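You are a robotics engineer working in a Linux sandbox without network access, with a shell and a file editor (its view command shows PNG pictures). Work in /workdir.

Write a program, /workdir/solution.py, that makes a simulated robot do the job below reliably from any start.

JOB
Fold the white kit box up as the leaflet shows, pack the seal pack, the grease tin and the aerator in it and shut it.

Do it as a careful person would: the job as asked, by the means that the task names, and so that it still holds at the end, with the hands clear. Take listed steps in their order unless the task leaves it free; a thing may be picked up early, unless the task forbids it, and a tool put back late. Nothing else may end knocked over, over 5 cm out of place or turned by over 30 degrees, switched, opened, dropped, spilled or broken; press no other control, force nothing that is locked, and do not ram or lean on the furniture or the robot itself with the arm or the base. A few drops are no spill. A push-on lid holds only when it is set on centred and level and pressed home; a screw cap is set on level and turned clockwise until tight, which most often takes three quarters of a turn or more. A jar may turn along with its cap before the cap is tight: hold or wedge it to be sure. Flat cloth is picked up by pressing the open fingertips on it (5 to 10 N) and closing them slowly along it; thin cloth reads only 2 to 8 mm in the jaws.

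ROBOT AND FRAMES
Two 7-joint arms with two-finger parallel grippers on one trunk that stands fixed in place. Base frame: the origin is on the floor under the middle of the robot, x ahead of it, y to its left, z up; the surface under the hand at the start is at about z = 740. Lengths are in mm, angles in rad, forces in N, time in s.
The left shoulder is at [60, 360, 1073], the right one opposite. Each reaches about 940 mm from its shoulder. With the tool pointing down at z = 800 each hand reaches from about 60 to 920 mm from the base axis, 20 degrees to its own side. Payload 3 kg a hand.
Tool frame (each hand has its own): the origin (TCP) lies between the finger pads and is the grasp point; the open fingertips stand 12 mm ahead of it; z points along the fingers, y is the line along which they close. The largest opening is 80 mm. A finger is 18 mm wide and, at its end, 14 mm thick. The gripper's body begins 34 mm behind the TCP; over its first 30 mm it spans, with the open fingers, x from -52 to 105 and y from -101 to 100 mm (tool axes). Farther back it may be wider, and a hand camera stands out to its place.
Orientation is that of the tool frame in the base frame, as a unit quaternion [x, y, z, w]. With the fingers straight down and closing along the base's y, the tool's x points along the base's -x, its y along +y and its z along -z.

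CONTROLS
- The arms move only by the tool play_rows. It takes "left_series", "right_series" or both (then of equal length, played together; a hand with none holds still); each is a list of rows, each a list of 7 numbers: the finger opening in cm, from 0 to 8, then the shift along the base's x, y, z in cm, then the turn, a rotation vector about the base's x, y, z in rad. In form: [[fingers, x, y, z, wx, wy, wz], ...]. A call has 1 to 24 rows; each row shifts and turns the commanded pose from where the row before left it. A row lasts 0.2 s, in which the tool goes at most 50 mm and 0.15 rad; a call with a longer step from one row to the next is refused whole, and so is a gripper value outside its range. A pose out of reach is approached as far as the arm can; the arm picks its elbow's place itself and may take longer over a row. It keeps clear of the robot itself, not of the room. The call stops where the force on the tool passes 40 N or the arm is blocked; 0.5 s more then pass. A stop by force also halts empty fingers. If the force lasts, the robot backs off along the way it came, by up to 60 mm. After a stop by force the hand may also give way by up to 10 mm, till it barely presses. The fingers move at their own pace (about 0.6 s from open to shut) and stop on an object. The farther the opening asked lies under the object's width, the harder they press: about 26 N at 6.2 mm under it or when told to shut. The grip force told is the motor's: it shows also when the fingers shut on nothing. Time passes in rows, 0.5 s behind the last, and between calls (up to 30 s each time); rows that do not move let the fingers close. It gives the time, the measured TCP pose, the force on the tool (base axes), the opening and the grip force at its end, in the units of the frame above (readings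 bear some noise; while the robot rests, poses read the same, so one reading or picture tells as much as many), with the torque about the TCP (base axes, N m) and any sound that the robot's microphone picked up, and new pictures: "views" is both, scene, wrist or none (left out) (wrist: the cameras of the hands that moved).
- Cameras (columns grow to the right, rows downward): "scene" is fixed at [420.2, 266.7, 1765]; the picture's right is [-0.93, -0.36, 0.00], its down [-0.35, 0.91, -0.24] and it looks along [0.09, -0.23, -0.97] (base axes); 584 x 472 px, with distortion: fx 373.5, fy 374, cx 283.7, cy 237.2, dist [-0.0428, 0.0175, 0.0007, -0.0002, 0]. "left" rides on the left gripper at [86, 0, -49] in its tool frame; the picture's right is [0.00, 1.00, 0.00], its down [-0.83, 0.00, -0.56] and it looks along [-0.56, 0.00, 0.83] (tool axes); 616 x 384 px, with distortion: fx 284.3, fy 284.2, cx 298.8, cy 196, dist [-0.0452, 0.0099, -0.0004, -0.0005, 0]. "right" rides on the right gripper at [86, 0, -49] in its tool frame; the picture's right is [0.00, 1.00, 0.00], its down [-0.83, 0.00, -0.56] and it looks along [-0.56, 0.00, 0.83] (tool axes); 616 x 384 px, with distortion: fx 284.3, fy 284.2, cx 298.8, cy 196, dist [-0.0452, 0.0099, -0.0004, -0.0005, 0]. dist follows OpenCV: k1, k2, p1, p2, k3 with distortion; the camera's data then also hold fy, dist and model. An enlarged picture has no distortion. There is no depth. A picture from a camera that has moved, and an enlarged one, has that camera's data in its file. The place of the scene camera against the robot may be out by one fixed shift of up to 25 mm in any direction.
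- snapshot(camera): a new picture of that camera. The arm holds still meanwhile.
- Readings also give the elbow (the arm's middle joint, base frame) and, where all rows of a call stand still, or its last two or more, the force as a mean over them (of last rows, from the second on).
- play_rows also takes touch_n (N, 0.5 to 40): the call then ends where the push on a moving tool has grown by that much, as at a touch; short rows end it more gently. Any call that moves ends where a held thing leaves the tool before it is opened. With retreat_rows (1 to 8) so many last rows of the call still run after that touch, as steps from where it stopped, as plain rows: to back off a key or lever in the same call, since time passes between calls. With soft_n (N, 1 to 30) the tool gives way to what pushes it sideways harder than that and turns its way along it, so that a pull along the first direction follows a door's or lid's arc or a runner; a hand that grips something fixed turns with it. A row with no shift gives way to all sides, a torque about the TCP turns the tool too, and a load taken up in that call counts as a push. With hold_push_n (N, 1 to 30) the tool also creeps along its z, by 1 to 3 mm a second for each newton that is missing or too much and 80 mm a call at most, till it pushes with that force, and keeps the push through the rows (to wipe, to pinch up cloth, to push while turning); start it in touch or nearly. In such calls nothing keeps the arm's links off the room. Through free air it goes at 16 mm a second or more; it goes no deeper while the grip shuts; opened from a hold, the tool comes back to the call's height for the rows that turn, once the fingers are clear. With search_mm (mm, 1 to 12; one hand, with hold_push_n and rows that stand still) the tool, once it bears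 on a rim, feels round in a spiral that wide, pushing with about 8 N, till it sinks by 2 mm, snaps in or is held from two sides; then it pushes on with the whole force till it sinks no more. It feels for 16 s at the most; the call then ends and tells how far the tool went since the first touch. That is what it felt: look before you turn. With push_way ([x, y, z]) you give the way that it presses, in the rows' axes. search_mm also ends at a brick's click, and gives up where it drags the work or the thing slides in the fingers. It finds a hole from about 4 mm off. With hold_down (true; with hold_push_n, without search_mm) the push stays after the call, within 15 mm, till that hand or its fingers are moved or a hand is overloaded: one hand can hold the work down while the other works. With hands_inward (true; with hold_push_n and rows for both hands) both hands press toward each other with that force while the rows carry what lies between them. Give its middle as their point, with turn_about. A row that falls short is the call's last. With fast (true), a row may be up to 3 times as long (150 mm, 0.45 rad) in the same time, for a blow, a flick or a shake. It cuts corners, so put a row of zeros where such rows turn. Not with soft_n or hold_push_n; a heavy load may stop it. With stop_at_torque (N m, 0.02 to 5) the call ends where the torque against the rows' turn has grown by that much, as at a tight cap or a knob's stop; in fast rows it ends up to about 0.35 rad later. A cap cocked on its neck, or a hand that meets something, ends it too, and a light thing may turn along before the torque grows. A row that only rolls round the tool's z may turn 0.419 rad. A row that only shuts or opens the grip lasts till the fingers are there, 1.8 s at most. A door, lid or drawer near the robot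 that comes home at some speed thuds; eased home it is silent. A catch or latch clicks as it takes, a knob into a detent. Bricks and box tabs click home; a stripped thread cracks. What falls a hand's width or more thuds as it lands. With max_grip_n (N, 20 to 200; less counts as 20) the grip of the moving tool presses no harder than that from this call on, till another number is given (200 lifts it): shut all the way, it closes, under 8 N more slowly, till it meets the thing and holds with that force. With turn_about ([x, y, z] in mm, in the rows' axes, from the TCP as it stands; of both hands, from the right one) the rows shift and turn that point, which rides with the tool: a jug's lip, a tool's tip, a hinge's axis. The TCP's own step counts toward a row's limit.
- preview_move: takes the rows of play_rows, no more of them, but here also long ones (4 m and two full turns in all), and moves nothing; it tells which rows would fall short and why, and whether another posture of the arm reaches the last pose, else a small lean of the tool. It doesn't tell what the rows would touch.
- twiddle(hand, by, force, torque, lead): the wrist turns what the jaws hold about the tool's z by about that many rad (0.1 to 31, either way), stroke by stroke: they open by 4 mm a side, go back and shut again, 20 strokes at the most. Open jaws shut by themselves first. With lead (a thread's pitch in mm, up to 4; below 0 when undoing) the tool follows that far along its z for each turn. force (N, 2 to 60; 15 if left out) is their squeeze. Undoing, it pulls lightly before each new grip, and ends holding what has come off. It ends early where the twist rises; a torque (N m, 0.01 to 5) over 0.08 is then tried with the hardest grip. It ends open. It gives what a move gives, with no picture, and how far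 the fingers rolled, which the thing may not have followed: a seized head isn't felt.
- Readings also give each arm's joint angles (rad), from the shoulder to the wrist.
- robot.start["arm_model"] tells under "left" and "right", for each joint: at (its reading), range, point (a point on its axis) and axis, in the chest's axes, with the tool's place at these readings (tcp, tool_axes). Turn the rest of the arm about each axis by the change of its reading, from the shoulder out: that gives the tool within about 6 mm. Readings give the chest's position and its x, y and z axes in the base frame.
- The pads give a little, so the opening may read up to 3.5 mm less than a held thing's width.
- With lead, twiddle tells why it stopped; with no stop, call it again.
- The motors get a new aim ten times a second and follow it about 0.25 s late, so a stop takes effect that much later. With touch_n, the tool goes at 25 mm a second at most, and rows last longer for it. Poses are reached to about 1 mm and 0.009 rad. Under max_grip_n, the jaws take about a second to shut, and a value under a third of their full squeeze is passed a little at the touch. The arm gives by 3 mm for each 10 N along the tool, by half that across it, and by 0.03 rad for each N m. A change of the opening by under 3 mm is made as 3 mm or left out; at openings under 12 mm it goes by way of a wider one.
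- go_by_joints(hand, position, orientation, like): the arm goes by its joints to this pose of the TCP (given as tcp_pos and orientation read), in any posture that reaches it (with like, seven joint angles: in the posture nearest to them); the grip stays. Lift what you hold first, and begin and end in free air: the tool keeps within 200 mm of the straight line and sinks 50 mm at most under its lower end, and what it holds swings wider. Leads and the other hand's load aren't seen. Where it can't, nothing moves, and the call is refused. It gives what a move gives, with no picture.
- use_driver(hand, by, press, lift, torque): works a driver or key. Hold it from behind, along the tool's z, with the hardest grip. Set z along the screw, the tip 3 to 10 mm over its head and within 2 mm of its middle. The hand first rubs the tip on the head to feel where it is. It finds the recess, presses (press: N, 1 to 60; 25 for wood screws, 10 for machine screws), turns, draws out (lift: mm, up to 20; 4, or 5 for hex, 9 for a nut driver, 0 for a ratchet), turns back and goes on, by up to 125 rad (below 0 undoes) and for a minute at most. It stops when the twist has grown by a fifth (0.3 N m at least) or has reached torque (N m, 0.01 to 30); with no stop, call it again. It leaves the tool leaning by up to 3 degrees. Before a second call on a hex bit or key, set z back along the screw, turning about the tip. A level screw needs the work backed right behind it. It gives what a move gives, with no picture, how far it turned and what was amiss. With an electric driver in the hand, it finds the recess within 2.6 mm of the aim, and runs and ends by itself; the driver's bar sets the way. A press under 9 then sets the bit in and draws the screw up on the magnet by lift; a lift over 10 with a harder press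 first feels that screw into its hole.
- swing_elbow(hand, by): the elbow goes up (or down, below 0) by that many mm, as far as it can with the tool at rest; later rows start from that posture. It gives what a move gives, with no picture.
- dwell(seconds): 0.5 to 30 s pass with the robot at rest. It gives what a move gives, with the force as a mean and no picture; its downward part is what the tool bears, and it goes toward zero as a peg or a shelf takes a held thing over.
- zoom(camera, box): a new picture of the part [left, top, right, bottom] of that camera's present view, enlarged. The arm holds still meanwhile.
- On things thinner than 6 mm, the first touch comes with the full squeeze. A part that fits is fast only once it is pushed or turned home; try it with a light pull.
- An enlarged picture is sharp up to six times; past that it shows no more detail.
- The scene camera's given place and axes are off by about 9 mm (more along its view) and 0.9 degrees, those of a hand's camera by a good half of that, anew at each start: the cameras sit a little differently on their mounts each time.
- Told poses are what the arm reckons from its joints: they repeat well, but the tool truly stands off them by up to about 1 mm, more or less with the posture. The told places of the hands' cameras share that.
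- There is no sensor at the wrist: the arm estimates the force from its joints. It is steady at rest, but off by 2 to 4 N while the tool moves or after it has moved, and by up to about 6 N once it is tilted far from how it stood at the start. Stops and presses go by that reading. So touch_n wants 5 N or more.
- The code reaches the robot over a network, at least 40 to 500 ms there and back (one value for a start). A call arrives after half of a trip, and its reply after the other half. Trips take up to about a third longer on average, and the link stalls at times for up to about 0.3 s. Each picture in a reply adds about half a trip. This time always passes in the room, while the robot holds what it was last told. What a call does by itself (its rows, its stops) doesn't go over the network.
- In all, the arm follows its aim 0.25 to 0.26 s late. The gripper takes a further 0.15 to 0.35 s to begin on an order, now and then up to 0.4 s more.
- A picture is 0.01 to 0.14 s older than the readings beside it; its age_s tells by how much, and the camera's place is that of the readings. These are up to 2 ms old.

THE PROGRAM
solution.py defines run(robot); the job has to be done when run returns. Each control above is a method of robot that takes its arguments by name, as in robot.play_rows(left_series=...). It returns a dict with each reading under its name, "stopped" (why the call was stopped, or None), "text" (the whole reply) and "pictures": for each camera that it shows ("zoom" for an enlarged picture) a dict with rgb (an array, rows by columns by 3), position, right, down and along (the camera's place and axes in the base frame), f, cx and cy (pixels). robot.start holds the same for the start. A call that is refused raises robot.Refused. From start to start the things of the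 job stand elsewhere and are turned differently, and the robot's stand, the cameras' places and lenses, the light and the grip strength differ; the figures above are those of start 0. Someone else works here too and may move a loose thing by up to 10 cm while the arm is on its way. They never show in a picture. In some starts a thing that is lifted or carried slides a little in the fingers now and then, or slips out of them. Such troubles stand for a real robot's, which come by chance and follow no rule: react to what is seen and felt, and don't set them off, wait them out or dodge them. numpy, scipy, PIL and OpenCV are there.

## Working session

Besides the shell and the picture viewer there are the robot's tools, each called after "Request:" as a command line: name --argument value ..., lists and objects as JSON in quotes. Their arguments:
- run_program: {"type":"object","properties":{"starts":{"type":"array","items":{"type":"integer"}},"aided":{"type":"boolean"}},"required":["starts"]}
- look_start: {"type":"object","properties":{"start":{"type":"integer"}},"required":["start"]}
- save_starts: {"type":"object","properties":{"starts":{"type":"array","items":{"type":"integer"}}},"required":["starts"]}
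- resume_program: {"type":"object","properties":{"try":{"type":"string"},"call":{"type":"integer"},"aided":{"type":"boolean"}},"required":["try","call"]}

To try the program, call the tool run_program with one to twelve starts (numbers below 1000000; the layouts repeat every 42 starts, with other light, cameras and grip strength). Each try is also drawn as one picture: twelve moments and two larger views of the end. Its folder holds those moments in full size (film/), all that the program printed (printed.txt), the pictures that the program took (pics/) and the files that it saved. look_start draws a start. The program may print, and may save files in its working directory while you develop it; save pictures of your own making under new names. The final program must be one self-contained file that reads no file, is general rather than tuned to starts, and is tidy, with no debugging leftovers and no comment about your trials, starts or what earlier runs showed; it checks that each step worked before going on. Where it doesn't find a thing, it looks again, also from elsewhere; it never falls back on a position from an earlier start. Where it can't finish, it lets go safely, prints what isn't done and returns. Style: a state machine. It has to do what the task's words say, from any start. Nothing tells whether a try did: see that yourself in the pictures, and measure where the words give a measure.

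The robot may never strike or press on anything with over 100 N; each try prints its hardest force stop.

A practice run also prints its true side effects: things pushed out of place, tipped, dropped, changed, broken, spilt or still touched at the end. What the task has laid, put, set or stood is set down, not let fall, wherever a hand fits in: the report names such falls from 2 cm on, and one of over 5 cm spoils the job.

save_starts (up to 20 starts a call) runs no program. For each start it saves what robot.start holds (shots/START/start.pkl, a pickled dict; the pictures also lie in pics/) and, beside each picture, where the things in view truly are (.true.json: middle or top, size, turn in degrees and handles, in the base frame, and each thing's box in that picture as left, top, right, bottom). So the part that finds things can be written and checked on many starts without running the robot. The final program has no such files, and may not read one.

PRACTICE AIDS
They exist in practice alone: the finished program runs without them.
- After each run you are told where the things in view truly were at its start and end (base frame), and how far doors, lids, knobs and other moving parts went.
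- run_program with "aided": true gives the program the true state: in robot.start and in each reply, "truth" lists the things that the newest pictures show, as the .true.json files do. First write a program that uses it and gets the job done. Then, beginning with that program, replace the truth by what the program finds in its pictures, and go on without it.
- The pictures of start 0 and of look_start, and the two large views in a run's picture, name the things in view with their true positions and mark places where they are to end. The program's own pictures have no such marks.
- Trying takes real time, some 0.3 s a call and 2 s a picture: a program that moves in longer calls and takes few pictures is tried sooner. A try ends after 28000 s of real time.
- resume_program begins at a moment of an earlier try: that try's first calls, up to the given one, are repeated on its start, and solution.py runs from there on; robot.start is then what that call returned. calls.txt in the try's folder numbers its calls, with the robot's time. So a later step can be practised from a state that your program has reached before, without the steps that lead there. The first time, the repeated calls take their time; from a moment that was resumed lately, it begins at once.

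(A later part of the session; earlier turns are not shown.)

```bash
cd /workdir/src && ls && wc -l *.py && cat e_job.py
```

```text
a_head.py
b_box.py
c_see.py
d_arms.py
dry.py
e_job.py
mk.sh
qq.py
res.py
z_dev.py
   63 a_head.py
   99 b_box.py
  327 c_see.py
  150 d_arms.py
   62 dry.py
  940 e_job.py
   17 qq.py
   11 res.py
   78 z_dev.py
 1747 total
FINGERTIPS = vec(0, 0, TIP)


def upright(hand, spin, lean=0.0):
    """Fingers down, the camera toward the robot and then spun outward; the wrist leans away by `lean`."""
    return turn(vec(0, 1, 0), lean) @ tool_axes(-UP, vec(-cos(spin), SIDE_OF[hand] * sin(spin), 0))


def lowest_tip(rotation):
    """The lower edge of the fingertips, in the tool frame."""
    return vec(-8 * np.clip(rotation[2, 0] * 10, -1, 1), 0, TIP)


def pad_tip(rotation, facing, gap):
    """The tip of the pad that looks along `facing`, in the tool frame."""
    return vec(0, -gap / 2 * np.sign(facing @ rotation[:, 1]), TIP)


def back_tip(rotation, facing, gap):
    """The tip of the finger's back that looks along `facing`, in the tool frame."""
    return vec(0, (gap / 2 + FINGER) * np.sign(facing @ rotation[:, 1]), TIP)


def lid_point(opening, x, along, above=0.0):
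    """A point by the lid, in the box frame, when the back wall is up and the lid `opening` degrees ajar."""
    return vec(x, WALL_Y - along * cos(opening) + above * sin(opening),
               CARD / 2 + WALL_HEIGHT + along * sin(opening) + above * cos(opening))


def pitched(point, angle):
    """A point of the box when the box is tipped forward over the foot of its front wall."""
    foot = vec(0, -98, 0)
    return foot + turn(vec(1, 0, 0), angle) @ (point - foot)


# ---------------------------------------------------------------------------- the job

FRONT_STAGES = [dict(zip(("front", "top", "inner"), angles))
                for angles in ((0, 0, 0), (20, 4, 4), (45, 8, 6), (51, 30, 12), (51, 56, 35), (51, 56, 60), (90, 70, 108))]
LID_STAGES = [{"back": back, "lid": lid, "flap": flap, **dict.fromkeys(WINGS, wing)} for back, lid, flap, wing in (
    (28, 18, 55, 60), (38, 20, 55, 60), (48, 25, 55, 62), (58, 35, 55, 65), (82, 45, 55, 86), (84, 58, 50, 87),
    (86, 72, 45, 88), (87, 82, 80, 88), (88, 91, 88, 88))]
SURVEY_POSES = ((470, 270, 1130, 0, 12), (560, 400, 1080, 60, 5), (600, 200, 1100, 20, 0), (480, 430, 1100, -20, 15))
WORK_SPACE = [(x, y, 0) for x, y in ((-185, -235), (-110, -315), (0, -315), (185, -235), (185, 405), (-185, 405))]


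class Job:
    """One method for each state; it checks its work and returns the next state."""

    def __init__(self, robot):
        self.arms = Arms(robot)
        self.box = self.plan = self.target = None
        self.items = {}
        self.packed = set()
        self.folded = set()
        self.tray_held = False
        self.carried = None

    # ---- the box frame

    @property
    def fore(self):
        return "left" if self.box.axes[1, 1] < 0 else "right"

    @property
    def aft(self):
        return OTHER[self.fore]

    def way(self, x, y, z):
        return self.box.axes @ vec(x, y, z)

    def tilt(self, toward_x=0.0, toward_y=0.0):
        """The turn that leans an upright thing toward +X and then toward +Y."""
        x, y, _ = self.box.axes.T
        return turn(np.cross(UP, y), toward_y) @ turn(np.cross(UP, x), toward_x)

    def stance(self, hand, spin, toward_x=0.0, toward_y=0.0):
        """Fingers down, the camera toward the robot and then spun to the hand's own side; then leant."""
        own = -1 if hand == self.fore else 1
        return self.tilt(toward_x, toward_y) @ tool_axes(-UP, self.way(-cos(spin), own * sin(spin), 0))

    def pose(self, point, rotation, gap=None, on_tool=FINGERTIPS):
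        """The pose that brings a point of the tool to a point of the box frame."""
        return Pose(self.box.to_base(point) - rotation @ on_tool, rotation, gap)

    def where(self, hand, on_tool=FINGERTIPS):
        return self.box.to_box(self.arms.position(hand) + self.arms.rotation(hand) @ on_tool)

    def felt(self, hand):
        return self.arms.force(hand) @ self.box.axes

    # ---- small moves and checks

    def raised(self, hand, height):
        position = self.arms.aim[hand].position
        return Pose(vec(*position[:2], max(BENCH + height, position[2] + 15)))

    def lift(self, *hands, height=90):
        self.arms.move({hand: [self.raised(hand, 0), self.raised(hand, height)] for hand in hands})
        self.arms.settle(*hands)

    def park(self, *hands):
        """Take the hands to where they are out of the way and their cameras see the box."""
        lid_up = self.box["back"] > 0 or self.tray_held
        paths = {}
        for hand in hands:
            own = -1 if hand == self.fore else 1
            point = (0, own * 310, 270) if lid_up else (0, 70 + own * 260, 200)
            paths[hand] = [self.raised(hand, 270 if lid_up else 100), self.pose(point, self.stance(hand, 90), 80)]
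        self.arms.move(paths)
        for hand in hands:
            self.arms.straighten(hand)

    def grip_card(self, hand, what):
        self.arms.set_gap(hand, 0)
        self.check_grip(hand, what)

    def check_grip(self, hand, what):
        if not 1.2 < self.arms.gap(hand) < 5.5:
            raise Trouble(f"the {what} is not between the fingers")

    def press_with(self, hand, force):
        """Trim the place of a hand that bears on something until it feels this force."""
        for _ in range(2):
            self.arms.shift(hand, self.box.axes @ np.clip((self.felt(hand) - force) / vec(4, 4, 3.2), -4, 4))

    def locate(self, free=(), hands=tuple(SIDE_OF), seeds=()):
        """Measure the box's place and the `free` creases; look again from elsewhere if it isn't found."""
        for shift in (None, (-50, 0, 60), (90, 0, 0)):
            if shift:
                self.arms.move({hand: [Pose(self.arms.aim[hand].position + self.way(*shift))] for hand in hands})
            views = [self.arms.view(hand) for hand in hands]
            box = find_box(views, self.box, (() if self.tray_held else PLACE) + tuple(free), seeds)
            hits, share = support(views, box)
            if hits >= 30 and share > 0.38:
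                self.box = box
                return views
        raise Trouble("the box was not found")

    def look_over(self):
        """Measure the folded box and its lid from above; return the fore and the aft hand's view."""
        ahead = -150 if self.box["back"] > 75 else -85
        places = {self.fore: (20, ahead, 270), self.aft: (20, ahead + 320, 310)}
        self.arms.move({hand: [self.raised(hand, point[2]), self.pose(point, self.stance(hand, 0, 15), 80)]
                        for hand, point in places.items()})
        return self.locate(("back", "lid", "flap", *WINGS), list(places), [{}] + LID_STAGES)

    def check_unmoved(self, hand):
        """With this hand's camera, make sure that the box still lies where it was measured."""
        views = [self.arms.view(hand)]
        box = fit_box(views, self.box, PLACE)
        if support(views, box)[0] < 15 or np.linalg.norm(box.origin - self.box.origin) > 5:
            raise Trouble("the box has been moved")

    # ---- finding everything

    def survey(self):
        views = []
        for x, y, z, spin, lean in SURVEY_POSES:
            self.arms.move({hand: [Pose(vec(x, y * side, z), upright(hand, spin, lean), 80)]
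                            for hand, side in SIDE_OF.items()})
            views += [self.arms.view(hand) for hand in SIDE_OF]
            self.box = fit_box(views, BenchMap(views).find_blank(), PLACE, reaches=(14, 7, 4))
            if all(self.spot(name, views) for name in ITEMS):
                break
        else:
            raise Trouble("not all three things were found")
        views += self.calibration_views()
        self.box = fit_box(views, self.box, PLACE, reaches=(12, 6, 3, 2.5), calibrate=True)
        if support(views, self.box)[1] < 0.7:
            for mount in self.arms.mounts.values():
                mount[:] = 0
            raise Trouble("the blank was not found, or was moved while it was looked at")
        for name in ITEMS:
            self.spot(name, views)
        self.plan = BenchMap(views)
        self.plan.survey(self.box, self.items.values())
        self.target = self.choose_target()
        return self.clear

    def calibration_views(self):
        """Views of the blank from several sides, which show how the cameras sit on the hands."""
        x, y, _ = self.box.to_base((0, 85, 0))
        x, y = np.clip(x, 520, 640), np.clip(y, -60, 60)
        views = []
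        for ahead, aside, z, spin in ((-40, 200, 950, 10), (0, 220, 980, 85), (50, 220, 1000, 160)):
            self.arms.move({hand: [Pose(vec(x + ahead, y + aside * side, z), upright(hand, spin))]
                            for hand, side in SIDE_OF.items()})
            views += [self.arms.view(hand) for hand in SIDE_OF]
        return views

    def spot(self, name, views):
        """Look for an item all over the bench; keep the sighting from the nearest camera."""
        sightings = []
        for view in views:
            for item in find_items(view, name, (640, 0), (330, 680), cell=2.0):
                ring = vec(*item.place, BENCH) + (item.radius + 22) * np.array(
                    [(cos(a), sin(a), 0) for a in range(0, 360, 10)])
                if is_bench(view.colours(ring[None])).mean() > 0.25:
                    sightings.append((np.linalg.norm(vec(*item.place, BENCH) - view.position), item))
        if sightings:
            self.items[name] = min(sightings, key=lambda sighting: sighting[0])[1]
        return bool(sightings)

    def choose_target(self):
        """Where to fold: square to the bench, between the arms, over the bench and clear of the leaflet.
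        The finger that lifts the near side must be either on the bench or off it, not on its edge."""
        y, edge = 85 * SIDE_OF[self.fore], self.plan.edge
        limit = self.plan.depth(y - 260, y + 260) - 215
        x = max(edge + 72, min(edge + 108, 590), min(555, limit))
        if 118 < x - edge < 168:
            x = edge + (168 if edge + 168 <= min(limit, 580) else 118)
        return Box({"x": x, "y": y, "yaw": 180 * round(self.box["yaw"] / 180)})

    # ---- making room

    def clear(self):
        """Set aside the items that lie where the blank or the hands have to go."""
        for name, item in self.items.items():
            cell = np.linalg.norm(self.plan.points - item.place, axis=-1).argmin()
            if self.room().flat[cell] < item.radius + 4 and np.linalg.norm(self.free_place(item) - item.place) > 10:
                self.set_aside(name)
                return self.clear
        return self.place

    def room(self):
        """For each cell of the plan, how far it is from the work place and from the blank's way there."""
        stages = [self.box.changed({k: self.box[k] + (self.target[k] - self.box[k]) * t for k in PLACE})
                  for t in np.linspace(0, 1, 12)]
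        outlines = [self.target.to_base(WORK_SPACE)] + [outline for box in stages for outline in box.outlines()]
        return self.plan.distance_to(self.plan.footprint(outlines))

    def hand_for(self, item):
        return self.fore if self.box.to_box(vec(*item.place, 0))[1] < WALL_Y else self.aft

    def free_place(self, item):
        """The nearest place for an item that is out of the way and within easy reach."""
        plan = self.plan
        reach = np.linalg.norm(plan.points - SHOULDER[self.hand_for(item)], axis=-1)
        margins = [self.room() - item.radius - 20, plan.distance_to(~plan.top) - item.radius - 30,
                   plan.distance_to(plan.tall) - 130, reach - 400, 700 - reach]
        margins += [np.linalg.norm(plan.points - other.place, axis=-1) - other.radius - item.radius - 45
                    for other in self.items.values() if other is not item]
        cost = np.linalg.norm(plan.points - item.place, axis=-1) + 5 * sum(np.minimum(m, 0) ** 2 for m in margins)
        return plan.points.reshape(-1, 2)[cost.argmin()]

    def set_aside(self, name):
        hand = self.hand_for(self.items[name])
        self.arms.go(OTHER[hand], self.raised(OTHER[hand], 260), self.standby(OTHER[hand]))
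        rotation = self.pick(name, hand)
        self.carry(hand, vec(*self.free_place(self.items[name]), BENCH), rotation, 40)

    def standby(self, hand):
        return Pose(vec(590, 400 * SIDE_OF[hand], BENCH + 285), upright(hand, 90), 80)

    def place(self):
        self.take_stock(tolerance=1)
        return self.sides

    def in_place(self, tolerance):
        ahead, aside, _ = (self.box.origin - self.target.origin) / tolerance
        return -4 < ahead < 9 and abs(aside) < 25 and abs(self.target["yaw"] - self.box["yaw"]) < 2.5 * tolerance

    def take_stock(self, free=(), seeds=(), tolerance=2.5):
        """Measure the box from the parking places, and bring it to its working place if it isn't there."""
        for _ in range(6):
            self.park(*SIDE_OF)
            views = self.locate(free, seeds=seeds)
            if self.in_place(tolerance):
                return views
            standing = [side for side in (NEAR, FAR) if self.box["side", side] > 68]
            if standing:
                self.take_side(standing[0])
                self.bring_home([self.fore])
                self.arms.set_gap(self.fore, 30)
            else:
                self.press_blank()
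                self.bring_home(list(SIDE_OF), slip=0.25)
            self.lift(*SIDE_OF)
        raise Trouble("the box did not get to its working place")

    def press_blank(self):
        """Both hands press their fingertips on the blank, so that it slides with them."""
        def over(height):
            return {hand: [self.pose((0, y, CARD + height), self.stance(hand, 90), 80)]
                    for hand, y in ((self.fore, -50), (self.aft, 240))}

        self.arms.move(over(100))
        self.check_unmoved(self.aft)
        self.arms.move(over(14))
        self.arms.move(over(-7), step=4)

    def side_hold(self, side, pitch=0.0, gap=0.0, lift=0.0):
        return self.pose(pitched(vec(SIDE_X * side, 0, 26 + lift), pitch),
                         self.stance(self.fore, 90, 0, -15 - pitch), gap)

    def take_side(self, side):
        """The fore hand grips the middle of a standing side."""
        self.arms.go(self.fore, self.side_hold(side, gap=40, lift=55))
        self.check_unmoved(self.aft)
        self.arms.settle(self.fore)
        self.arms.go(self.fore, self.side_hold(side, gap=40), step=15)
        self.grip_card(self.fore, "side")

    def bring_home(self, hands, slip=0.0):
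        """Slide the box to its working place with these hands, which go further by the share that they slip."""
        aim, box = self.arms.aim, self.box
        goal = box.changed({k: self.target[k] + slip * (self.target[k] - box[k]) for k in PLACE})
        swing = turn(UP, goal["yaw"] - box["yaw"])
        self.arms.move({hand: [Pose(goal.origin + swing @ (aim[hand].position - box.origin), swing @ aim[hand].rotation)]
< truncated lines 332-648 >
...")
        arms.go(hand, *[at(angle, 0) for angle in steps(0, 104, 18)])
        arms.wait(8)
        self.check_grip(hand, "wing")
        arms.go(hand, *[at(angle, 0) for angle in steps(104, 62, 7)])
        self.folded.add(("wing", side))
        self.box = self.box.changed({("wing", side): 60})
        arms.set_gap(hand, 24)
        self.draw_back(hand, 95)

    def flap(self):
        arms, hand = self.arms, self.aft
        self.measure_lid()
        back, lid = self.box["back"], self.box["lid"]
        ease = max(0.0, back + lid - 46) / 2

        def at(eased, angle, gap, off=0.0):
            return self.flap_grip(back - ease * eased, lid - ease * eased, angle, gap, x=50, off=off)

        arms.go(hand, at(0, 0, 80, 45))
        arms.settle(hand)
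        arms.go(hand, at(0, 0, 80), step=20)
        self.grip_card(hand, "flap")
        arms.go(hand, *[at(t, 95 * t, 0) for t in steps(0, 1, 18)])
        arms.wait(8)
        self.check_grip(hand, "flap")
        arms.go(hand, *[at(1 - t, 95 - 40 * t, 0) for t in steps(0, 1, 5)])
        self.folded.add("flap")
        self.box = self.box.changed({"flap": 55})
        arms.set_gap(hand, 30)
        self.draw_back(hand, 70)
        self.park(hand)
        arms.set_gap(self.fore, 30)
        self.tray_held = False
        self.lift(self.fore)
        return self.pack

    # ---- the items

    def grasp_rotation(self, item, hand):
        """The way to hold the hand that reaches the item and keeps clearest of the other things."""
        if item.heading is None:
            spins = np.arange(-30, 181, 15.0)
        else:
            spin = (180 - item.heading) * SIDE_OF[hand] % 180
            spins = [s for s in (spin - 180, spin, spin + 180) if -50 <= s <= 200]
        rims = np.vstack([RIMS[name][1] @ matrix.T + shift for name, (matrix, shift) in self.box.placements().items()])
        tall = self.plan.points[self.plan.tall][::3]
        others = [other for other in self.items.values() if other.name != item.name]
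        half = ITEMS[item.name].width / 2 + 12 + FINGER / 2

        def rotation(spin, lean):
            return upright(hand, spin) @ turn(vec(0, 1, 0), lean)

        def merit(spin, lean):
            x, y, z = rotation(spin, lean)[:2].T
            fingers = item.place + np.outer((-half, half), y)
            body = item.place - 70 * z + np.array([y * k for k in range(-90, 91, 30)] + [x * 90, x * 50, -x * 35])
            gaps = [np.linalg.norm(fingers - other.place, axis=1).min() - other.radius - 12 for other in others]
            for points, obstacles, size in ((fingers, rims[rims[:, 2] > BENCH + 6, :2], 12), (body, tall, 10),
                                            (body, rims[rims[:, 2] > BENCH + 54, :2], 25),
                                            (item.place - [200 * z], rims[rims[:, 2] > BENCH + 120, :2], 65)):
                if len(obstacles):
                    gaps.append(np.linalg.norm(points[:, None] - obstacles, axis=-1).min() - size)
            overreach = max(0, np.linalg.norm(item.place - 300 * z - SHOULDER[hand]) - REACH)
            return min(gaps + [8 if lean else 25]) - overreach - abs(spin - 70) / 50 - abs(lean) / 5

        return rotation(*max(itertools.product(spins, (0, -10, 10, -20, 20, 30)), key=lambda way: merit(*way)))

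    def sight(self, name, hand):
        """Measure an item with this hand's camera; tell how far it lies from where it was thought to be."""
        known = self.items[name]
        found = find_items(self.arms.view(hand), name, known.place, (170, 170))
        if not found:
            return None
        self.items[name] = min(found, key=lambda item: np.linalg.norm(item.place - known.place))
        return np.linalg.norm(self.items[name].place - known.place)

    def search(self, name):
        """Look for a lost item from several places."""
        for x, y, z, spin, lean in SURVEY_POSES:
            self.arms.move({hand: [self.raised(hand, 300), Pose(vec(x, y * side, z), upright(hand, spin, lean), 80)]
                            for hand, side in SIDE_OF.items()})
            if self.spot(name, [self.arms.view(hand) for hand in SIDE_OF]):
                return
        raise Trouble(f"the {name} was not found")

    def pick(self, name, hand, lean=True):
        """Take an item by its upper half; return the hand's rotation."""
        arms, width = self.arms, ITEMS[name].width

        def over(height, gap=None):
            return Pose(vec(*self.items[name].place, BENCH + height) - rotation @ FINGERTIPS, rotation, gap)

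        travel, moved = 260 if self.box["back"] else 130, math.inf
        for _ in range(8):
            rotation, close = self.grasp_rotation(self.items[name], hand), moved < 25
            arms.go(hand, *([over(60)] if close else [self.raised(hand, travel), over(travel, 80), over(130)]))
            moved = self.sight(name, hand)
            if moved is None:
                self.search(name)
                raise Trouble(f"the {name} was not where it had been")
            if close and moved < 4:
                break
        else:
            raise Trouble(f"the {name} does not lie still")
        arms.settle(hand)
        rotation = self.grasp_rotation(self.items[name], hand)
        if not lean and rotation[2, 2] > -0.999:
            raise Trouble(f"the {name} cannot be taken from straight above")
        arms.go(hand, over(34, width + 24), step=15)
        if arms.touch(hand, over(8.5), 12):
            raise Trouble(f"a finger came down on something by the {name}")
        arms.set_gap(hand, 0, max_grip_n=20)
        if abs(arms.gap(hand) - width + 1) > 4:
            raise Trouble(f"the {name} is not between the fingers")
        self.carried = name, hand
        return rotation

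    def carry(self, hand, place, rotation, height):
        """Carry the held item at this height, set it down at a place in the base frame and let go."""
        arms, (name, _) = self.arms, self.carried

        def over(lift):
            return Pose(place + UP * (8.5 + lift) - rotation @ FINGERTIPS, rotation)

        arms.go(hand, self.raised(hand, 0), self.raised(hand, height + 8.5 + TIP), over(height), over(min(height, 60)),
                step=25)
        arms.settle(hand)
        arms.go(hand, over(min(height, 16)), step=12)
        arms.touch(hand, over(-2), 6)
        arms.set_gap(hand, ITEMS[name].width + 12)
        self.carried = None
        self.items[name] = self.items[name]._replace(place=place[:2])
        arms.go(hand, over(90), step=25, max_grip_n=200)

    def check_tray(self, view):
        """See which items lie in the tray; one that has been packed and isn't there has to be packed again."""
        inside = {item.name: item for name in ITEMS for item in find_items(view, name, self.box.origin, (150, 150))
                  if abs(self.box.to_box(vec(*item.place, 0))[:2]).max() < SIDE_X}
        self.items.update(inside)
        self.packed &= set(inside)
        return inside

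    def pack(self):
        inside = self.check_tray(self.look_over()[0])
        name = next((name for name in ITEMS if name not in self.packed), None)
        if name is None:
            return self.shut
        if name in inside:          # it has fallen in: it gets one try at being laid in its place
            self.packed.add(name)
        self.park(*SIDE_OF)
        kind, hand = ITEMS[name], self.hand_for(self.items[name])
        if name not in inside and self.grasp_rotation(self.items[name], hand)[2, 2] > -0.999:
            self.set_aside(name)
            return self.pack
        self.pick(name, hand, lean=False)
        self.carry(hand, self.box.to_base((*kind.slot, CARD)), self.stance(hand, 90), 70 if hand == self.fore else 250)
        self.packed.add(name)
        return self.pack

    # ---- shutting

    def shut(self):
        """See how far the lid has got, and choose the next step by that."""
        views = self.look_over()
        stages = [fit_box(views, self.box.changed(stage), PLACE) for stage in LID_STAGES]
        if max(stages, key=lambda box: cover(views, box)) is stages[-1]:
            return None
        if self.box["back"] + self.box["lid"] < 125 or min(self.box[wing] for wing in WINGS) < 72:
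            return self.tuck_wings
        return self.tuck_flap

    def lid_finger(self, point, lean):
        """A pose of the aft hand by the tip of its near finger; the far one hangs beside the lid."""
        rotation = self.stance(self.aft, 90, 15, lean)
        return self.pose(point, rotation, 80, pad_tip(rotation, self.way(1, 0, 0), 80))

    def bring_lid_over(self, opening, along):
        """While the fore hand holds the front wall, push the lid from behind until it is only this far open."""
        arms, fore, aft = self.arms, self.fore, self.aft

        def wall(height, gap):
            return self.pose((0, -93.2, height), self.stance(fore, 0), gap)

        self.park(aft)
        arms.move({aft: [self.lid_finger((48, 320, 270), 30), self.lid_finger((48, 300, 125), 70)],
                   fore: [wall(270, 36), wall(110, 36)]})
        self.check_unmoved(fore)
        arms.settle(*SIDE_OF)
        arms.go(fore, wall(65, 36), wall(36, 36), step=15)
        arms.set_gap(fore, 0)
        if not 7 < arms.gap(fore) < 12:
            raise Trouble("the front wall is not between the fingers")
        arc = [self.lid_finger((48, WALL_Y + 171 * cos(slope), 171 * sin(slope)), min(70, 135 - slope))
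               for slope in range(46, 90, 8)]
        arms.go(aft, *arc, *[self.lid_finger(lid_point(a, 48, along, 1.4), 45) for a in steps(95, opening, 4)],
                step=10)
        arms.set_gap(fore, 30)

    def tuck_wings(self):
        """Squeeze the lid's wings in from both sides and lower them between the side walls."""
        arms, fore, aft = self.arms, self.fore, self.aft
        along, wide, low = 125, 63, 21

        def lid_finger(opening, x):
            return self.lid_finger(lid_point(opening, x, along, 1.4), min(45, opening))

        def wing_finger(opening, x):
            rotation = self.stance(fore, 90, -20, min(30, opening - 12))
            return self.pose(lid_point(opening, -x, along + 10, -16), rotation, 80,
                             back_tip(rotation, self.way(1, 0, 0), 80))

        if self.box["back"] + self.box["lid"] < 90 and not self.in_place(3):
            self.take_stock()
        self.bring_lid_over(wide, along)
        arms.go(fore, self.raised(fore, 85), self.pose((-60, -170, 130), self.stance(fore, 45, 0, -10), 80),
                self.pose((-190, -60, 170), self.stance(fore, 90, -10)), wing_finger(wide, 125))
        arms.settle(fore)
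        arms.move({aft: [lid_finger(wide, 3.5)], fore: [wing_finger(wide, 81)]}, step=4)
        openings = steps(wide, low, 18)
        with suppress(Trouble):     # if a wing catches, the next look shows it
            arms.move({aft: [lid_finger(a, 3.5) for a in openings], fore: [wing_finger(a, 81) for a in openings]},
                      touch_n=20)
        arms.move({hand: [Pose(arms.aim[hand].position + self.way(x, 0, 0), gap=80)]
                   for hand, x in ((aft, 27), (fore, -34))}, step=8)
        self.box = self.box.changed({"back": 87, "lid": 93 - low, **dict.fromkeys(WINGS, 88)})
        self.park(*SIDE_OF)
        return self.shut

    def tuck_flap(self):
        """With the aft hand as a stop behind the box, bend the flap under and press the lid home."""
        arms, fore, aft = self.arms, self.fore, self.aft
        ajar, caught = 21, 10.5

        def stop(y, height):
            return self.pose((0, y, height), self.stance(aft, 90, 0, 22), 0, vec(-9, 0, TIP))

        def astride(opening, along, gap, above=1.4):
            rotation = self.stance(fore, 0, 0, opening - 20)
            return self.pose(lid_point(opening, 0, along, above), rotation, gap,
                             pad_tip(rotation, self.way(0, -1, 0), gap))

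        self.park(aft)
        arms.move({aft: [stop(130, 150), stop(125, 40)],
                   fore: [self.pose((0, -120, 270), self.stance(fore, 0), 80), astride(ajar, 150, 80, 70)]})
        arms.settle(*SIDE_OF)
        arms.move({aft: [stop(97, 40)], fore: [astride(ajar, 150, 80)]}, step=8)
        arms.go(fore, *[astride(ajar, 150 - 22 * t, 80 - 30 * t) for t in steps(0, 1, 10)])
        arms.go(fore, *[astride(a, 128, 50) for a in steps(ajar, caught, 7)])
        arms.go(fore, astride(caught, 160, 50), step=8)
        arms.go(fore, *[astride(a, 160, 50) for a in steps(caught, -1.2, 7)])
        arms.wait(5)
        arms.shift(fore, 60 * UP, step=10)
        arms.go(aft, stop(125, 40), step=10)
        self.box = self.box.changed({"back": 88, "lid": 92, "flap": 88})
        self.park(*SIDE_OF)
        return self.shut

    # ---- when a step fails

    def let_go(self):
        """Set down what is carried, open the hands and take them up and away from the work."""
        arms = self.arms
        if self.carried:
            name, hand = self.carried
            self.carried = None
            if arms.gap(hand) > ITEMS[name].width / 2:
                arms.touch(hand, Pose(vec(*arms.aim[hand].position[:2], BENCH + 6 + TIP)), 6)
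                self.items[name] = self.items[name]._replace(place=arms.position(hand)[:2])
        order = (self.aft, self.fore) if self.box else tuple(SIDE_OF)
        for hand in order:
            with suppress(Trouble):
                wide = 80 if self.tray_held and hand == self.aft else min(80, arms.gap(hand) + 22)
                arms.set_gap(hand, max(arms.aim[hand].gap, wide), max_grip_n=200)
                self.draw_back(hand, 60)
        self.tray_held = False
        for hand in order:
            with suppress(Trouble):
                arms.shift(hand, vec(0, 50 * SIDE_OF[hand], 30))
        for hand in order:
            try:
                arms.go(hand, self.raised(hand, 270), self.standby(hand))
                arms.straighten(hand)
            except Trouble:
                arms.swing_to(hand, self.standby(hand))


STATES = ("survey", "clear", "place", "sides", "ears", "front_wall", "back_wall", "wings", "flap", "pack",
          "shut", "tuck_wings", "tuck_flap")
AFTER_TROUBLE = {"tuck_wings": "shut", "tuck_flap": "shut"}


def run(robot):
    job = Job(robot)
    state, visits, failures = job.survey, Counter(), Counter()
    while state:
        name = state.__name__
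        visits[name] += 1
        if visits[name] > 20 or failures[name] > 3:
            print("Not done:", ", ".join(STATES[STATES.index(name):]))
            return
        try:
            state = state()
            failures[name] = 0
        except Trouble as trouble:
            print(f"{name}: {trouble}")
            failures[name] += 1
            state = getattr(job, AFTER_TROUBLE.get(name, name))
            try:
                job.let_go()
            except Trouble as second:
                print(f"while letting go: {second}")
    print("The box is folded, packed and shut.")
```

```bash
cd /workdir/src && sed -n 328,652p e_job.py
```

```text
    def let_up(self):
        self.arms.shift(self.fore, self.way(0, -90, 10))
        self.park(self.fore)
        self.lift(self.aft)

    def sides(self):
        self.take_stock(SIDES, [dict(zip(SIDES, angles)) for angles in itertools.product((0, 25, 55, 82), repeat=2)])
        side = next((side for side in (FAR, NEAR) if self.box["side", side] < 68), None)
        if side is None:
            return self.ears
        self.hold_down(168, 28)
        self.press_with(self.aft, vec(-6 * side, 0, 28))
        if self.box["side", side] > 15 or self.break_crease(side):
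            self.fold_over(side)
        self.let_up()
        return self.sides

    def side_finger(self, side, y):
        """Poses of the fore hand by the place of its pad's tip: outward from a side's crease, and up."""
        rotation = self.stance(self.fore, 90, 3 * side, -18)
        tip = pad_tip(rotation, self.way(-side, 0, 0), 80) + lowest_tip(rotation) - FINGERTIPS

        def at(outward, height):
            return self.pose(((SIDE_X + outward) * side, y - 1.3 * max(0, height - 36), height), rotation, 80, tip)

        def now():
            x, _, z = self.where(self.fore, tip)
            return x * side - SIDE_X, z

        return at, now

    def break_crease(self, side):
        """Press a pad against the flat side's cut edge and lift it by friction; tell whether it came up."""
        arms, hand, push = self.arms, self.fore, 14.0
        at, now = self.side_finger(side, 78)
        arms.go(hand, at(SIDE_HEIGHT + 7, 70), at(SIDE_HEIGHT + 7, 12))
        arms.settle(hand)
        idle = self.felt(hand)
        arms.go(hand, at(SIDE_HEIGHT + 5, -2.5), step=4)
        floor, radius = now()[1], SIDE_HEIGHT - 3
        for _ in range(4):
            arms.go(hand, at(radius, -3.5), step=1.5)
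            missing = push - (self.felt(hand) - idle)[0] * side
            if missing < 2:
                break
            radius -= min(missing / 2.5, 2.5)
        for start, end in ((0, 10), (10, 22), (22, 48)):
            arms.go(hand, *[at(radius * cos(a) - 2 * sin(a), floor + radius * sin(a) + 2 * cos(a))
                            for a in steps(start, end, (end - start) // 4)])
            pressure = (self.felt(hand) - idle) @ vec(side * cos(end), 0, sin(end))
            if pressure < 2.5:
                break
            radius -= np.clip((push - pressure) / 2.5, -2, 3)
        else:
            arms.wait(2)
        arms.go(hand, at(SIDE_HEIGHT + 3, now()[1] * 0.8), at(SIDE_HEIGHT + 7, 12), step=8)
        return pressure >= 2.5

    def fold_over(self, side):
        """Push a started side far past upright, then let it spring back gently to about upright."""
        arms, hand = self.arms, self.fore
        at, now = self.side_finger(side, 70)
        start, overlap = 19, 13.8
        arms.go(hand, *[at(SIDE_HEIGHT + 7, z) for z in ((70, 12) if now()[1] > 45 else (12,))])
        arms.settle(hand)
        arms.go(hand, at(SIDE_HEIGHT + 6, 2), step=5)
        short = SIDE_HEIGHT - overlap
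        arc = [at(SIDE_HEIGHT * cos(a) + 1.4 * sin(a) - 2, SIDE_HEIGHT * sin(a) - overlap) if a < 90 else
               at(short * cos(a) - 0.6 * sin(a), 1.4 + short * sin(a) + 0.6 * cos(a))
               for a in np.linspace(start, 150, 21)]
        arms.go(hand, *arc)
        arms.wait(8)
        arms.go(hand, *arc[:10:-1], at(14, 36), at(14, 72), step=10)
        arms.settle(hand)

    def ears(self):
        self.take_stock(SIDES)
        self.hold_down(285, 24)
        for end, side in itertools.product((-1, 1), (FAR, NEAR)):
            if ("ear", side, end) not in self.folded:
                self.twist_ear(side, end)
        self.let_up()
        return self.front_wall

    def twist_ear(self, side, end):
        arms, hand = self.arms, self.fore
        ahead = self.way(0, end, 0)
        axis = np.cross(ahead, self.way(-side, 0, 0))

        def at(angle, height, gap):
            swing = turn(axis, angle)
            point = vec(SIDE_X * side, EAR_Y * end, height) + 43 * (swing @ ahead) @ self.box.axes
            return self.pose(point, swing @ self.stance(hand, 90), gap)

        arms.go(hand, at(0, 72, 40))
        arms.settle(hand)
        arms.go(hand, at(0, 30, 40), step=15)
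        self.grip_card(hand, "ear")
        arms.go(hand, *[at(a, 31.5, 0) for a in steps(0, 135, 24)])
        arms.wait(8)
        self.check_grip(hand, "ear")
        arms.go(hand, *[at(a, 31.5, 0) for a in steps(135, 84, 8)])
        self.folded.add(("ear", side, end))
        self.box = self.box.changed({("ear", side, end): 80})
        arms.set_gap(hand, 24)
        arms.go(hand, at(84, 72, 24), step=15)

    # ---- the rolled front wall

    def front_wall(self):
        arms = self.arms
        views = self.take_stock(SIDES)
        self.box = max((self.box.changed(stage) for stage in FRONT_STAGES),
                       key=lambda box: cover(views, box) + 30 * support(views, box)[0])
        arms.go(self.aft, self.side_grip(0, 40, 70))
        self.check_unmoved(self.fore)
        arms.go(self.fore, self.front_finger(-215, 110, 10))
        arms.settle(self.aft)
        arms.go(self.aft, self.side_grip(0, 40), step=15)
        self.grip_card(self.aft, "near side")
        if self.box["top"] + self.box["inner"] < 60:
            self.raise_front_wall()
            self.roll_inner_wall(10)
        elif self.box["front"] < 80:
            self.catch_front_wall()
            self.roll_inner_wall(110)
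        else:
            arms.go(self.aft, self.side_grip(0, 0, -3))
            arms.go(self.fore, *[self.front_finger(-70, height, 0, pad=True) for height in (80, 14)], step=15)
        if not any(self.lock_inner_wall() for _ in range(3)):
            raise Trouble("the front wall's tabs did not click home")
        self.box = self.box.changed({name: 90 for name in ("front", "top", "inner", *SIDES, *FRONT_EARS)})
        arms.set_gap(self.aft, 30)
        self.lift(*SIDE_OF)
        return self.back_wall

    def side_grip(self, angle, gap=0.0, lift=0.0):
        """The aft hand's pose on the near side when the blank is tipped up about the end of its flap."""
        heel, grip, swing = vec(0, FLAP_END, 0), vec(-SIDE_X, 53, 16), self.tilt(0, angle)
        point = heel + (swing @ self.box.axes @ (grip - heel)) @ self.box.axes + UP * lift
        return self.pose(point, swing @ self.tilt(-2.5 * angle) @ self.stance(self.aft, 90, 0, 20), gap)

    def front_finger(self, y, height, lean, gap=50.0, pad=False):
        """A pose of the fore hand by the back of its rear finger, or by the pad of its rear finger."""
        rotation = self.stance(self.fore, 0, 0, -lean)
        tip = pad_tip(rotation, self.way(0, -1, 0), gap) if pad else back_tip(rotation, self.way(0, 1, 0), gap)
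        return self.pose((-55, y, height), rotation, gap, tip)

    def raise_front_wall(self):
        """The aft hand tips the blank up by its near side, so that a finger gets below the front end."""
        arms, fore, aft, finger = self.arms, self.fore, self.aft, self.front_finger
        arms.move({aft: [self.side_grip(3.2)], fore: [finger(-215, 30, 10)]}, step=10)
        arms.settle(fore)
        arms.go(fore, finger(-212, 15.5, 10), step=8)
        arms.go(fore, finger(FRONT_END + 3.5, 15.5, 10), step=4)
        radius, angles = -FRONT_END - WALL_Y, steps(3.2, 0, 6)
        span = FLAP_END + WALL_Y
        arms.move({aft: [self.side_grip(a) for a in angles],
                   fore: [finger(FLAP_END - span * cos(a) - math.sqrt(radius ** 2 - (31.5 - span * sin(a)) ** 2) + CARD,
                                 15.5, 10) for a in angles]})
        arms.go(aft, self.side_grip(0, 0, -3))
        arms.go(fore, *[finger(-WALL_Y - radius * cos(a) + 16 * sin(10), radius * sin(a) - 16 * cos(10), 10)
                        for a in steps(18.5, 90, 12)[:-1]], finger(-WALL_Y, 83, 10))

    def catch_front_wall(self):
        """Push a curled front wall upright with the front finger, while the rear one passes over it."""
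        def at(y, height, lean, gap):
            rotation = self.stance(self.fore, 0, 0, -lean)
            return self.pose((-55, y, height), rotation, gap, pad_tip(rotation, self.way(0, 1, 0), gap))

        self.arms.go(self.aft, self.side_grip(0, 0, -3))
        self.arms.go(self.fore, at(-175, 80, 25, 80), at(-165, 28, 25, 80), step=15)
        self.arms.go(self.fore, at(-130, 32, 25, 80), at(-98.5, 38, 25, 80), step=5)
        self.arms.go(self.fore, at(-98.5, 38, 25, 42), at(-98.5, 32, 10, 42), step=3)

    def roll_inner_wall(self, start):
        """Roll the inner wall over the ears, first with the back of the rear finger and then with its pad."""
        finger, path = self.front_finger, []
        for angle in range(start, 151, 10):
            top = min(angle, 90) * 0.85
            y, z = (vec(-WALL_Y, 49.4) + 6.9 * vec(sin(top), cos(top)) +
                    (28 + 13 * min(1, angle / 140)) * vec(sin(angle), cos(angle)))
            lean = 10 * min(1, (150 - angle) / 50)
            if angle < 90:
                path.append(finger(y, z, lean))
            else:
                y -= 7 * (angle == 90)
                path.append(finger(y, z, lean, min(50, y + 98 + (150 - angle) / 4), pad=True))
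        for first in range(0, len(path), 3):
            self.arms.go(self.fore, *path[first:first + 3], step=3.5)

    def lock_inner_wall(self):
        """Pinch both walls together and tell whether the tabs clicked. Rolling the hand shears the walls:
        first the tabs up and over the floor, then down into their slots. The palm presses them home."""
        arms, hand, clicks = self.arms, self.fore, self.arms.clicks

        def pinch(gap, lean, height):
            width = max(gap, 9.5 + 35 * sin(lean))
            pose = self.front_finger(-98.5 + width - 35 * sin(lean), height, -lean, width, pad=True)
            arms.go(hand, pose._replace(gap=gap), step=3)
            arms.wait(0.5)

        for stage in ((29, 10, 14), (25, 10, 14), (21.5, 8, 14.5), (18, 6, 15), (14, 3, 15.5), (2, 0, 16.5)):
            pinch(*stage)
        if arms.gap(hand) < 6:
            raise Trouble("the front wall is not between the fingers")
        if arms.gap(hand) > 11.5:
            return False
        for stage in ((2, 0, 14.5), (2, 4, 13), (2, 8, 12)):
            pinch(*stage)
        arms.set_gap(hand, 30)
        arms.go(hand, *[self.pose((-55, -93.5, height), self.stance(hand, 0)) for height in (12, -6)], step=3)
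        arms.wait(1)
        home = arms.clicks > clicks or self.where(hand)[2] < 3.5
        arms.go(hand, self.pose((-55, -93.5, 14), self.stance(hand, 0)), step=10)
        return home

    # ---- back wall, wings and flap

    def hold_tray(self, free=(), seeds=()):
        """The fore hand takes the tray by its near side and keeps it until the flap is folded."""
        if not self.tray_held:
            self.take_stock(free, seeds)
            self.take_side(NEAR)
            self.tray_held = True

    def flap_grip(self, back, lid, flap, gap, x=30, pitch=0.0, off=0.0, pull=0.0):
        """The aft hand's pose on the flap when the creases stand at these angles."""
        point = vec(x, WALL_Y, CARD / 2)
        for length, angle in ((WALL_HEIGHT, back), (LID_LENGTH + pull, back + lid), (21 + off, back + lid + flap)):
            point += length * vec(0, cos(angle), sin(angle))
        return self.pose(pitched(point, pitch), self.stance(self.aft, 0, 0, 90 - pitch - back - lid - flap), gap)

    def back_wall(self):
        """Tip the tray forward to get at the flap, then pull the lid upright by it."""
        arms, fore, aft, grip = self.arms, self.fore, self.aft, self.flap_grip
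        if self.box["back"]:
            self.measure_lid()
        self.hold_tray()
        back, lid = self.box["back"], self.box["lid"]
        tipped = max(22 - (back + lid) / 2, 1)
        arms.go(aft, self.pose((0, 400, 140 + 3 * (back + lid)), self.stance(aft, 45, 0, 30), 80),
                grip(back - 3, lid, 0, 80, pitch=tipped, off=45))
        arms.settle(aft)
        arms.go(fore, *[self.side_hold(NEAR, pitch) for pitch in steps(0, tipped, 6)])
        arms.go(aft, grip(back - 3, lid, 0, 80, pitch=tipped), step=20)
        self.grip_card(aft, "flap")
        self.box = self.box.changed({"back": 45, "lid": 12})
        start, shares = back + lid + tipped, steps(0, 1, 7)
        arms.move({fore: [self.side_hold(NEAR, tipped * (1 - t), lift=-4 * (t == 1)) for t in shares],
                   aft: [grip(back + (start - back) * t, lid * (1 - t), 0, 0, pitch=tipped * (1 - t), pull=2.75 * t)
                         for t in shares]})
        arms.go(aft, *[grip(angle, 0, 0, 0, pull=3) for angle in steps(start, 90, 12)], grip(90, 10, -10, 0, pull=4))
        arms.move({fore: [self.side_hold(NEAR, lift=-7)], aft: [grip(90, 20, -18, 0, pull=8)]}, step=8)
        arms.wait(8)
        arms.move({fore: [self.side_hold(NEAR, lift=-4)],
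                   aft: [grip(90 - 22 * t, 20 + 20 * t, -18 + 8 * t, 0) for t in steps(0, 1, 6)]})
        arms.wait(4)
        self.check_grip(aft, "flap")
        arms.go(aft, grip(60, 28, 0, 0))
        arms.set_gap(aft, 80)
        arms.go(aft, grip(54, 18, 0, 80), step=15)
        self.draw_back(aft, 40)
        return self.wings

    def draw_back(self, hand, distance):
        self.arms.shift(hand, -distance * self.arms.aim[hand].rotation[:, 2], step=20)

    def measure_lid(self):
        """Find how the back wall and the lid stand, now that they have sprung back."""
        free = ["back", "lid"] + [name for name in (("wing", FAR), ("wing", NEAR), "flap") if name in self.folded]
        seeds = [{"back": back, "lid": lid} for back in range(3, 66, 5) for lid in range(4, min(45, back + 20), 8)]
        self.hold_tray(free, seeds)
        self.arms.go(self.aft, self.pose((0, 150, 340), self.stance(self.aft, 0, 0, 10), 80))
        self.arms.settle(self.aft)
        self.locate(free, [self.aft], seeds)

    def wings(self):
        for side in (FAR, NEAR):
            if ("wing", side) not in self.folded:
                self.measure_lid()
                self.twist_wing(side)
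        return self.flap

    def twist_wing(self, side):
        arms, hand = self.arms, self.aft
        back, slope = self.box["back"], self.box["back"] + self.box["lid"]
        along, inward = vec(0, cos(slope), sin(slope)), vec(0, -sin(slope), cos(slope))
        hinge = vec(WING_X * side, WALL_Y + WALL_HEIGHT * cos(back), CARD / 2 + WALL_HEIGHT * sin(back))

        def at(angle, gap, off=0.0):
            across = vec(side, 0, 0) * cos(angle) + inward * sin(angle)
            z, x = -along * cos(15) - across * sin(15), along * sin(15) - across * cos(15)
            return self.pose(hinge + 150 * along + 25 * across - off * z, tool_axes(self.way(*z), self.way(*x)), gap)

        arms.go(hand, self.pose(hinge * vec(0, 1, 1) + 250 * along, self.stance(hand, 60, 0, 12), 80), at(0, 80, 95))
        arms.settle(hand)
        arms.go(hand, at(0, 80), step=20)
        self.grip_card(hand, "wing")
        arms.go(hand, *[at(angle, 0) for angle in steps(0, 104, 18)])
        arms.wait(8)
        self.check_grip(hand, "wing")
        arms.go(hand, *[at(angle, 0) for angle in steps(104, 62, 7)])
        self.folded.add(("wing", side))
        self.box = self.box.changed({("wing", side): 60})
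        arms.set_gap(hand, 24)
        self.draw_back(hand, 95)

    def flap(self):
        arms, hand = self.arms, self.aft
        self.measure_lid()
        back, lid = self.box["back"], self.box["lid"]
        ease = max(0.0, back + lid - 46) / 2

        def at(eased, angle, gap, off=0.0):
            return self.flap_grip(back - ease * eased, lid - ease * eased, angle, gap, x=50, off=off)

        arms.go(hand, at(0, 0, 80, 45))
        arms.settle(hand)
        arms.go(hand, at(0, 0, 80), step=20)
        self.grip_card(hand, "flap")
        arms.go(hand, *[at(t, 95 * t, 0) for t in steps(0, 1, 18)])
        arms.wait(8)
        self.check_grip(hand, "flap")
```

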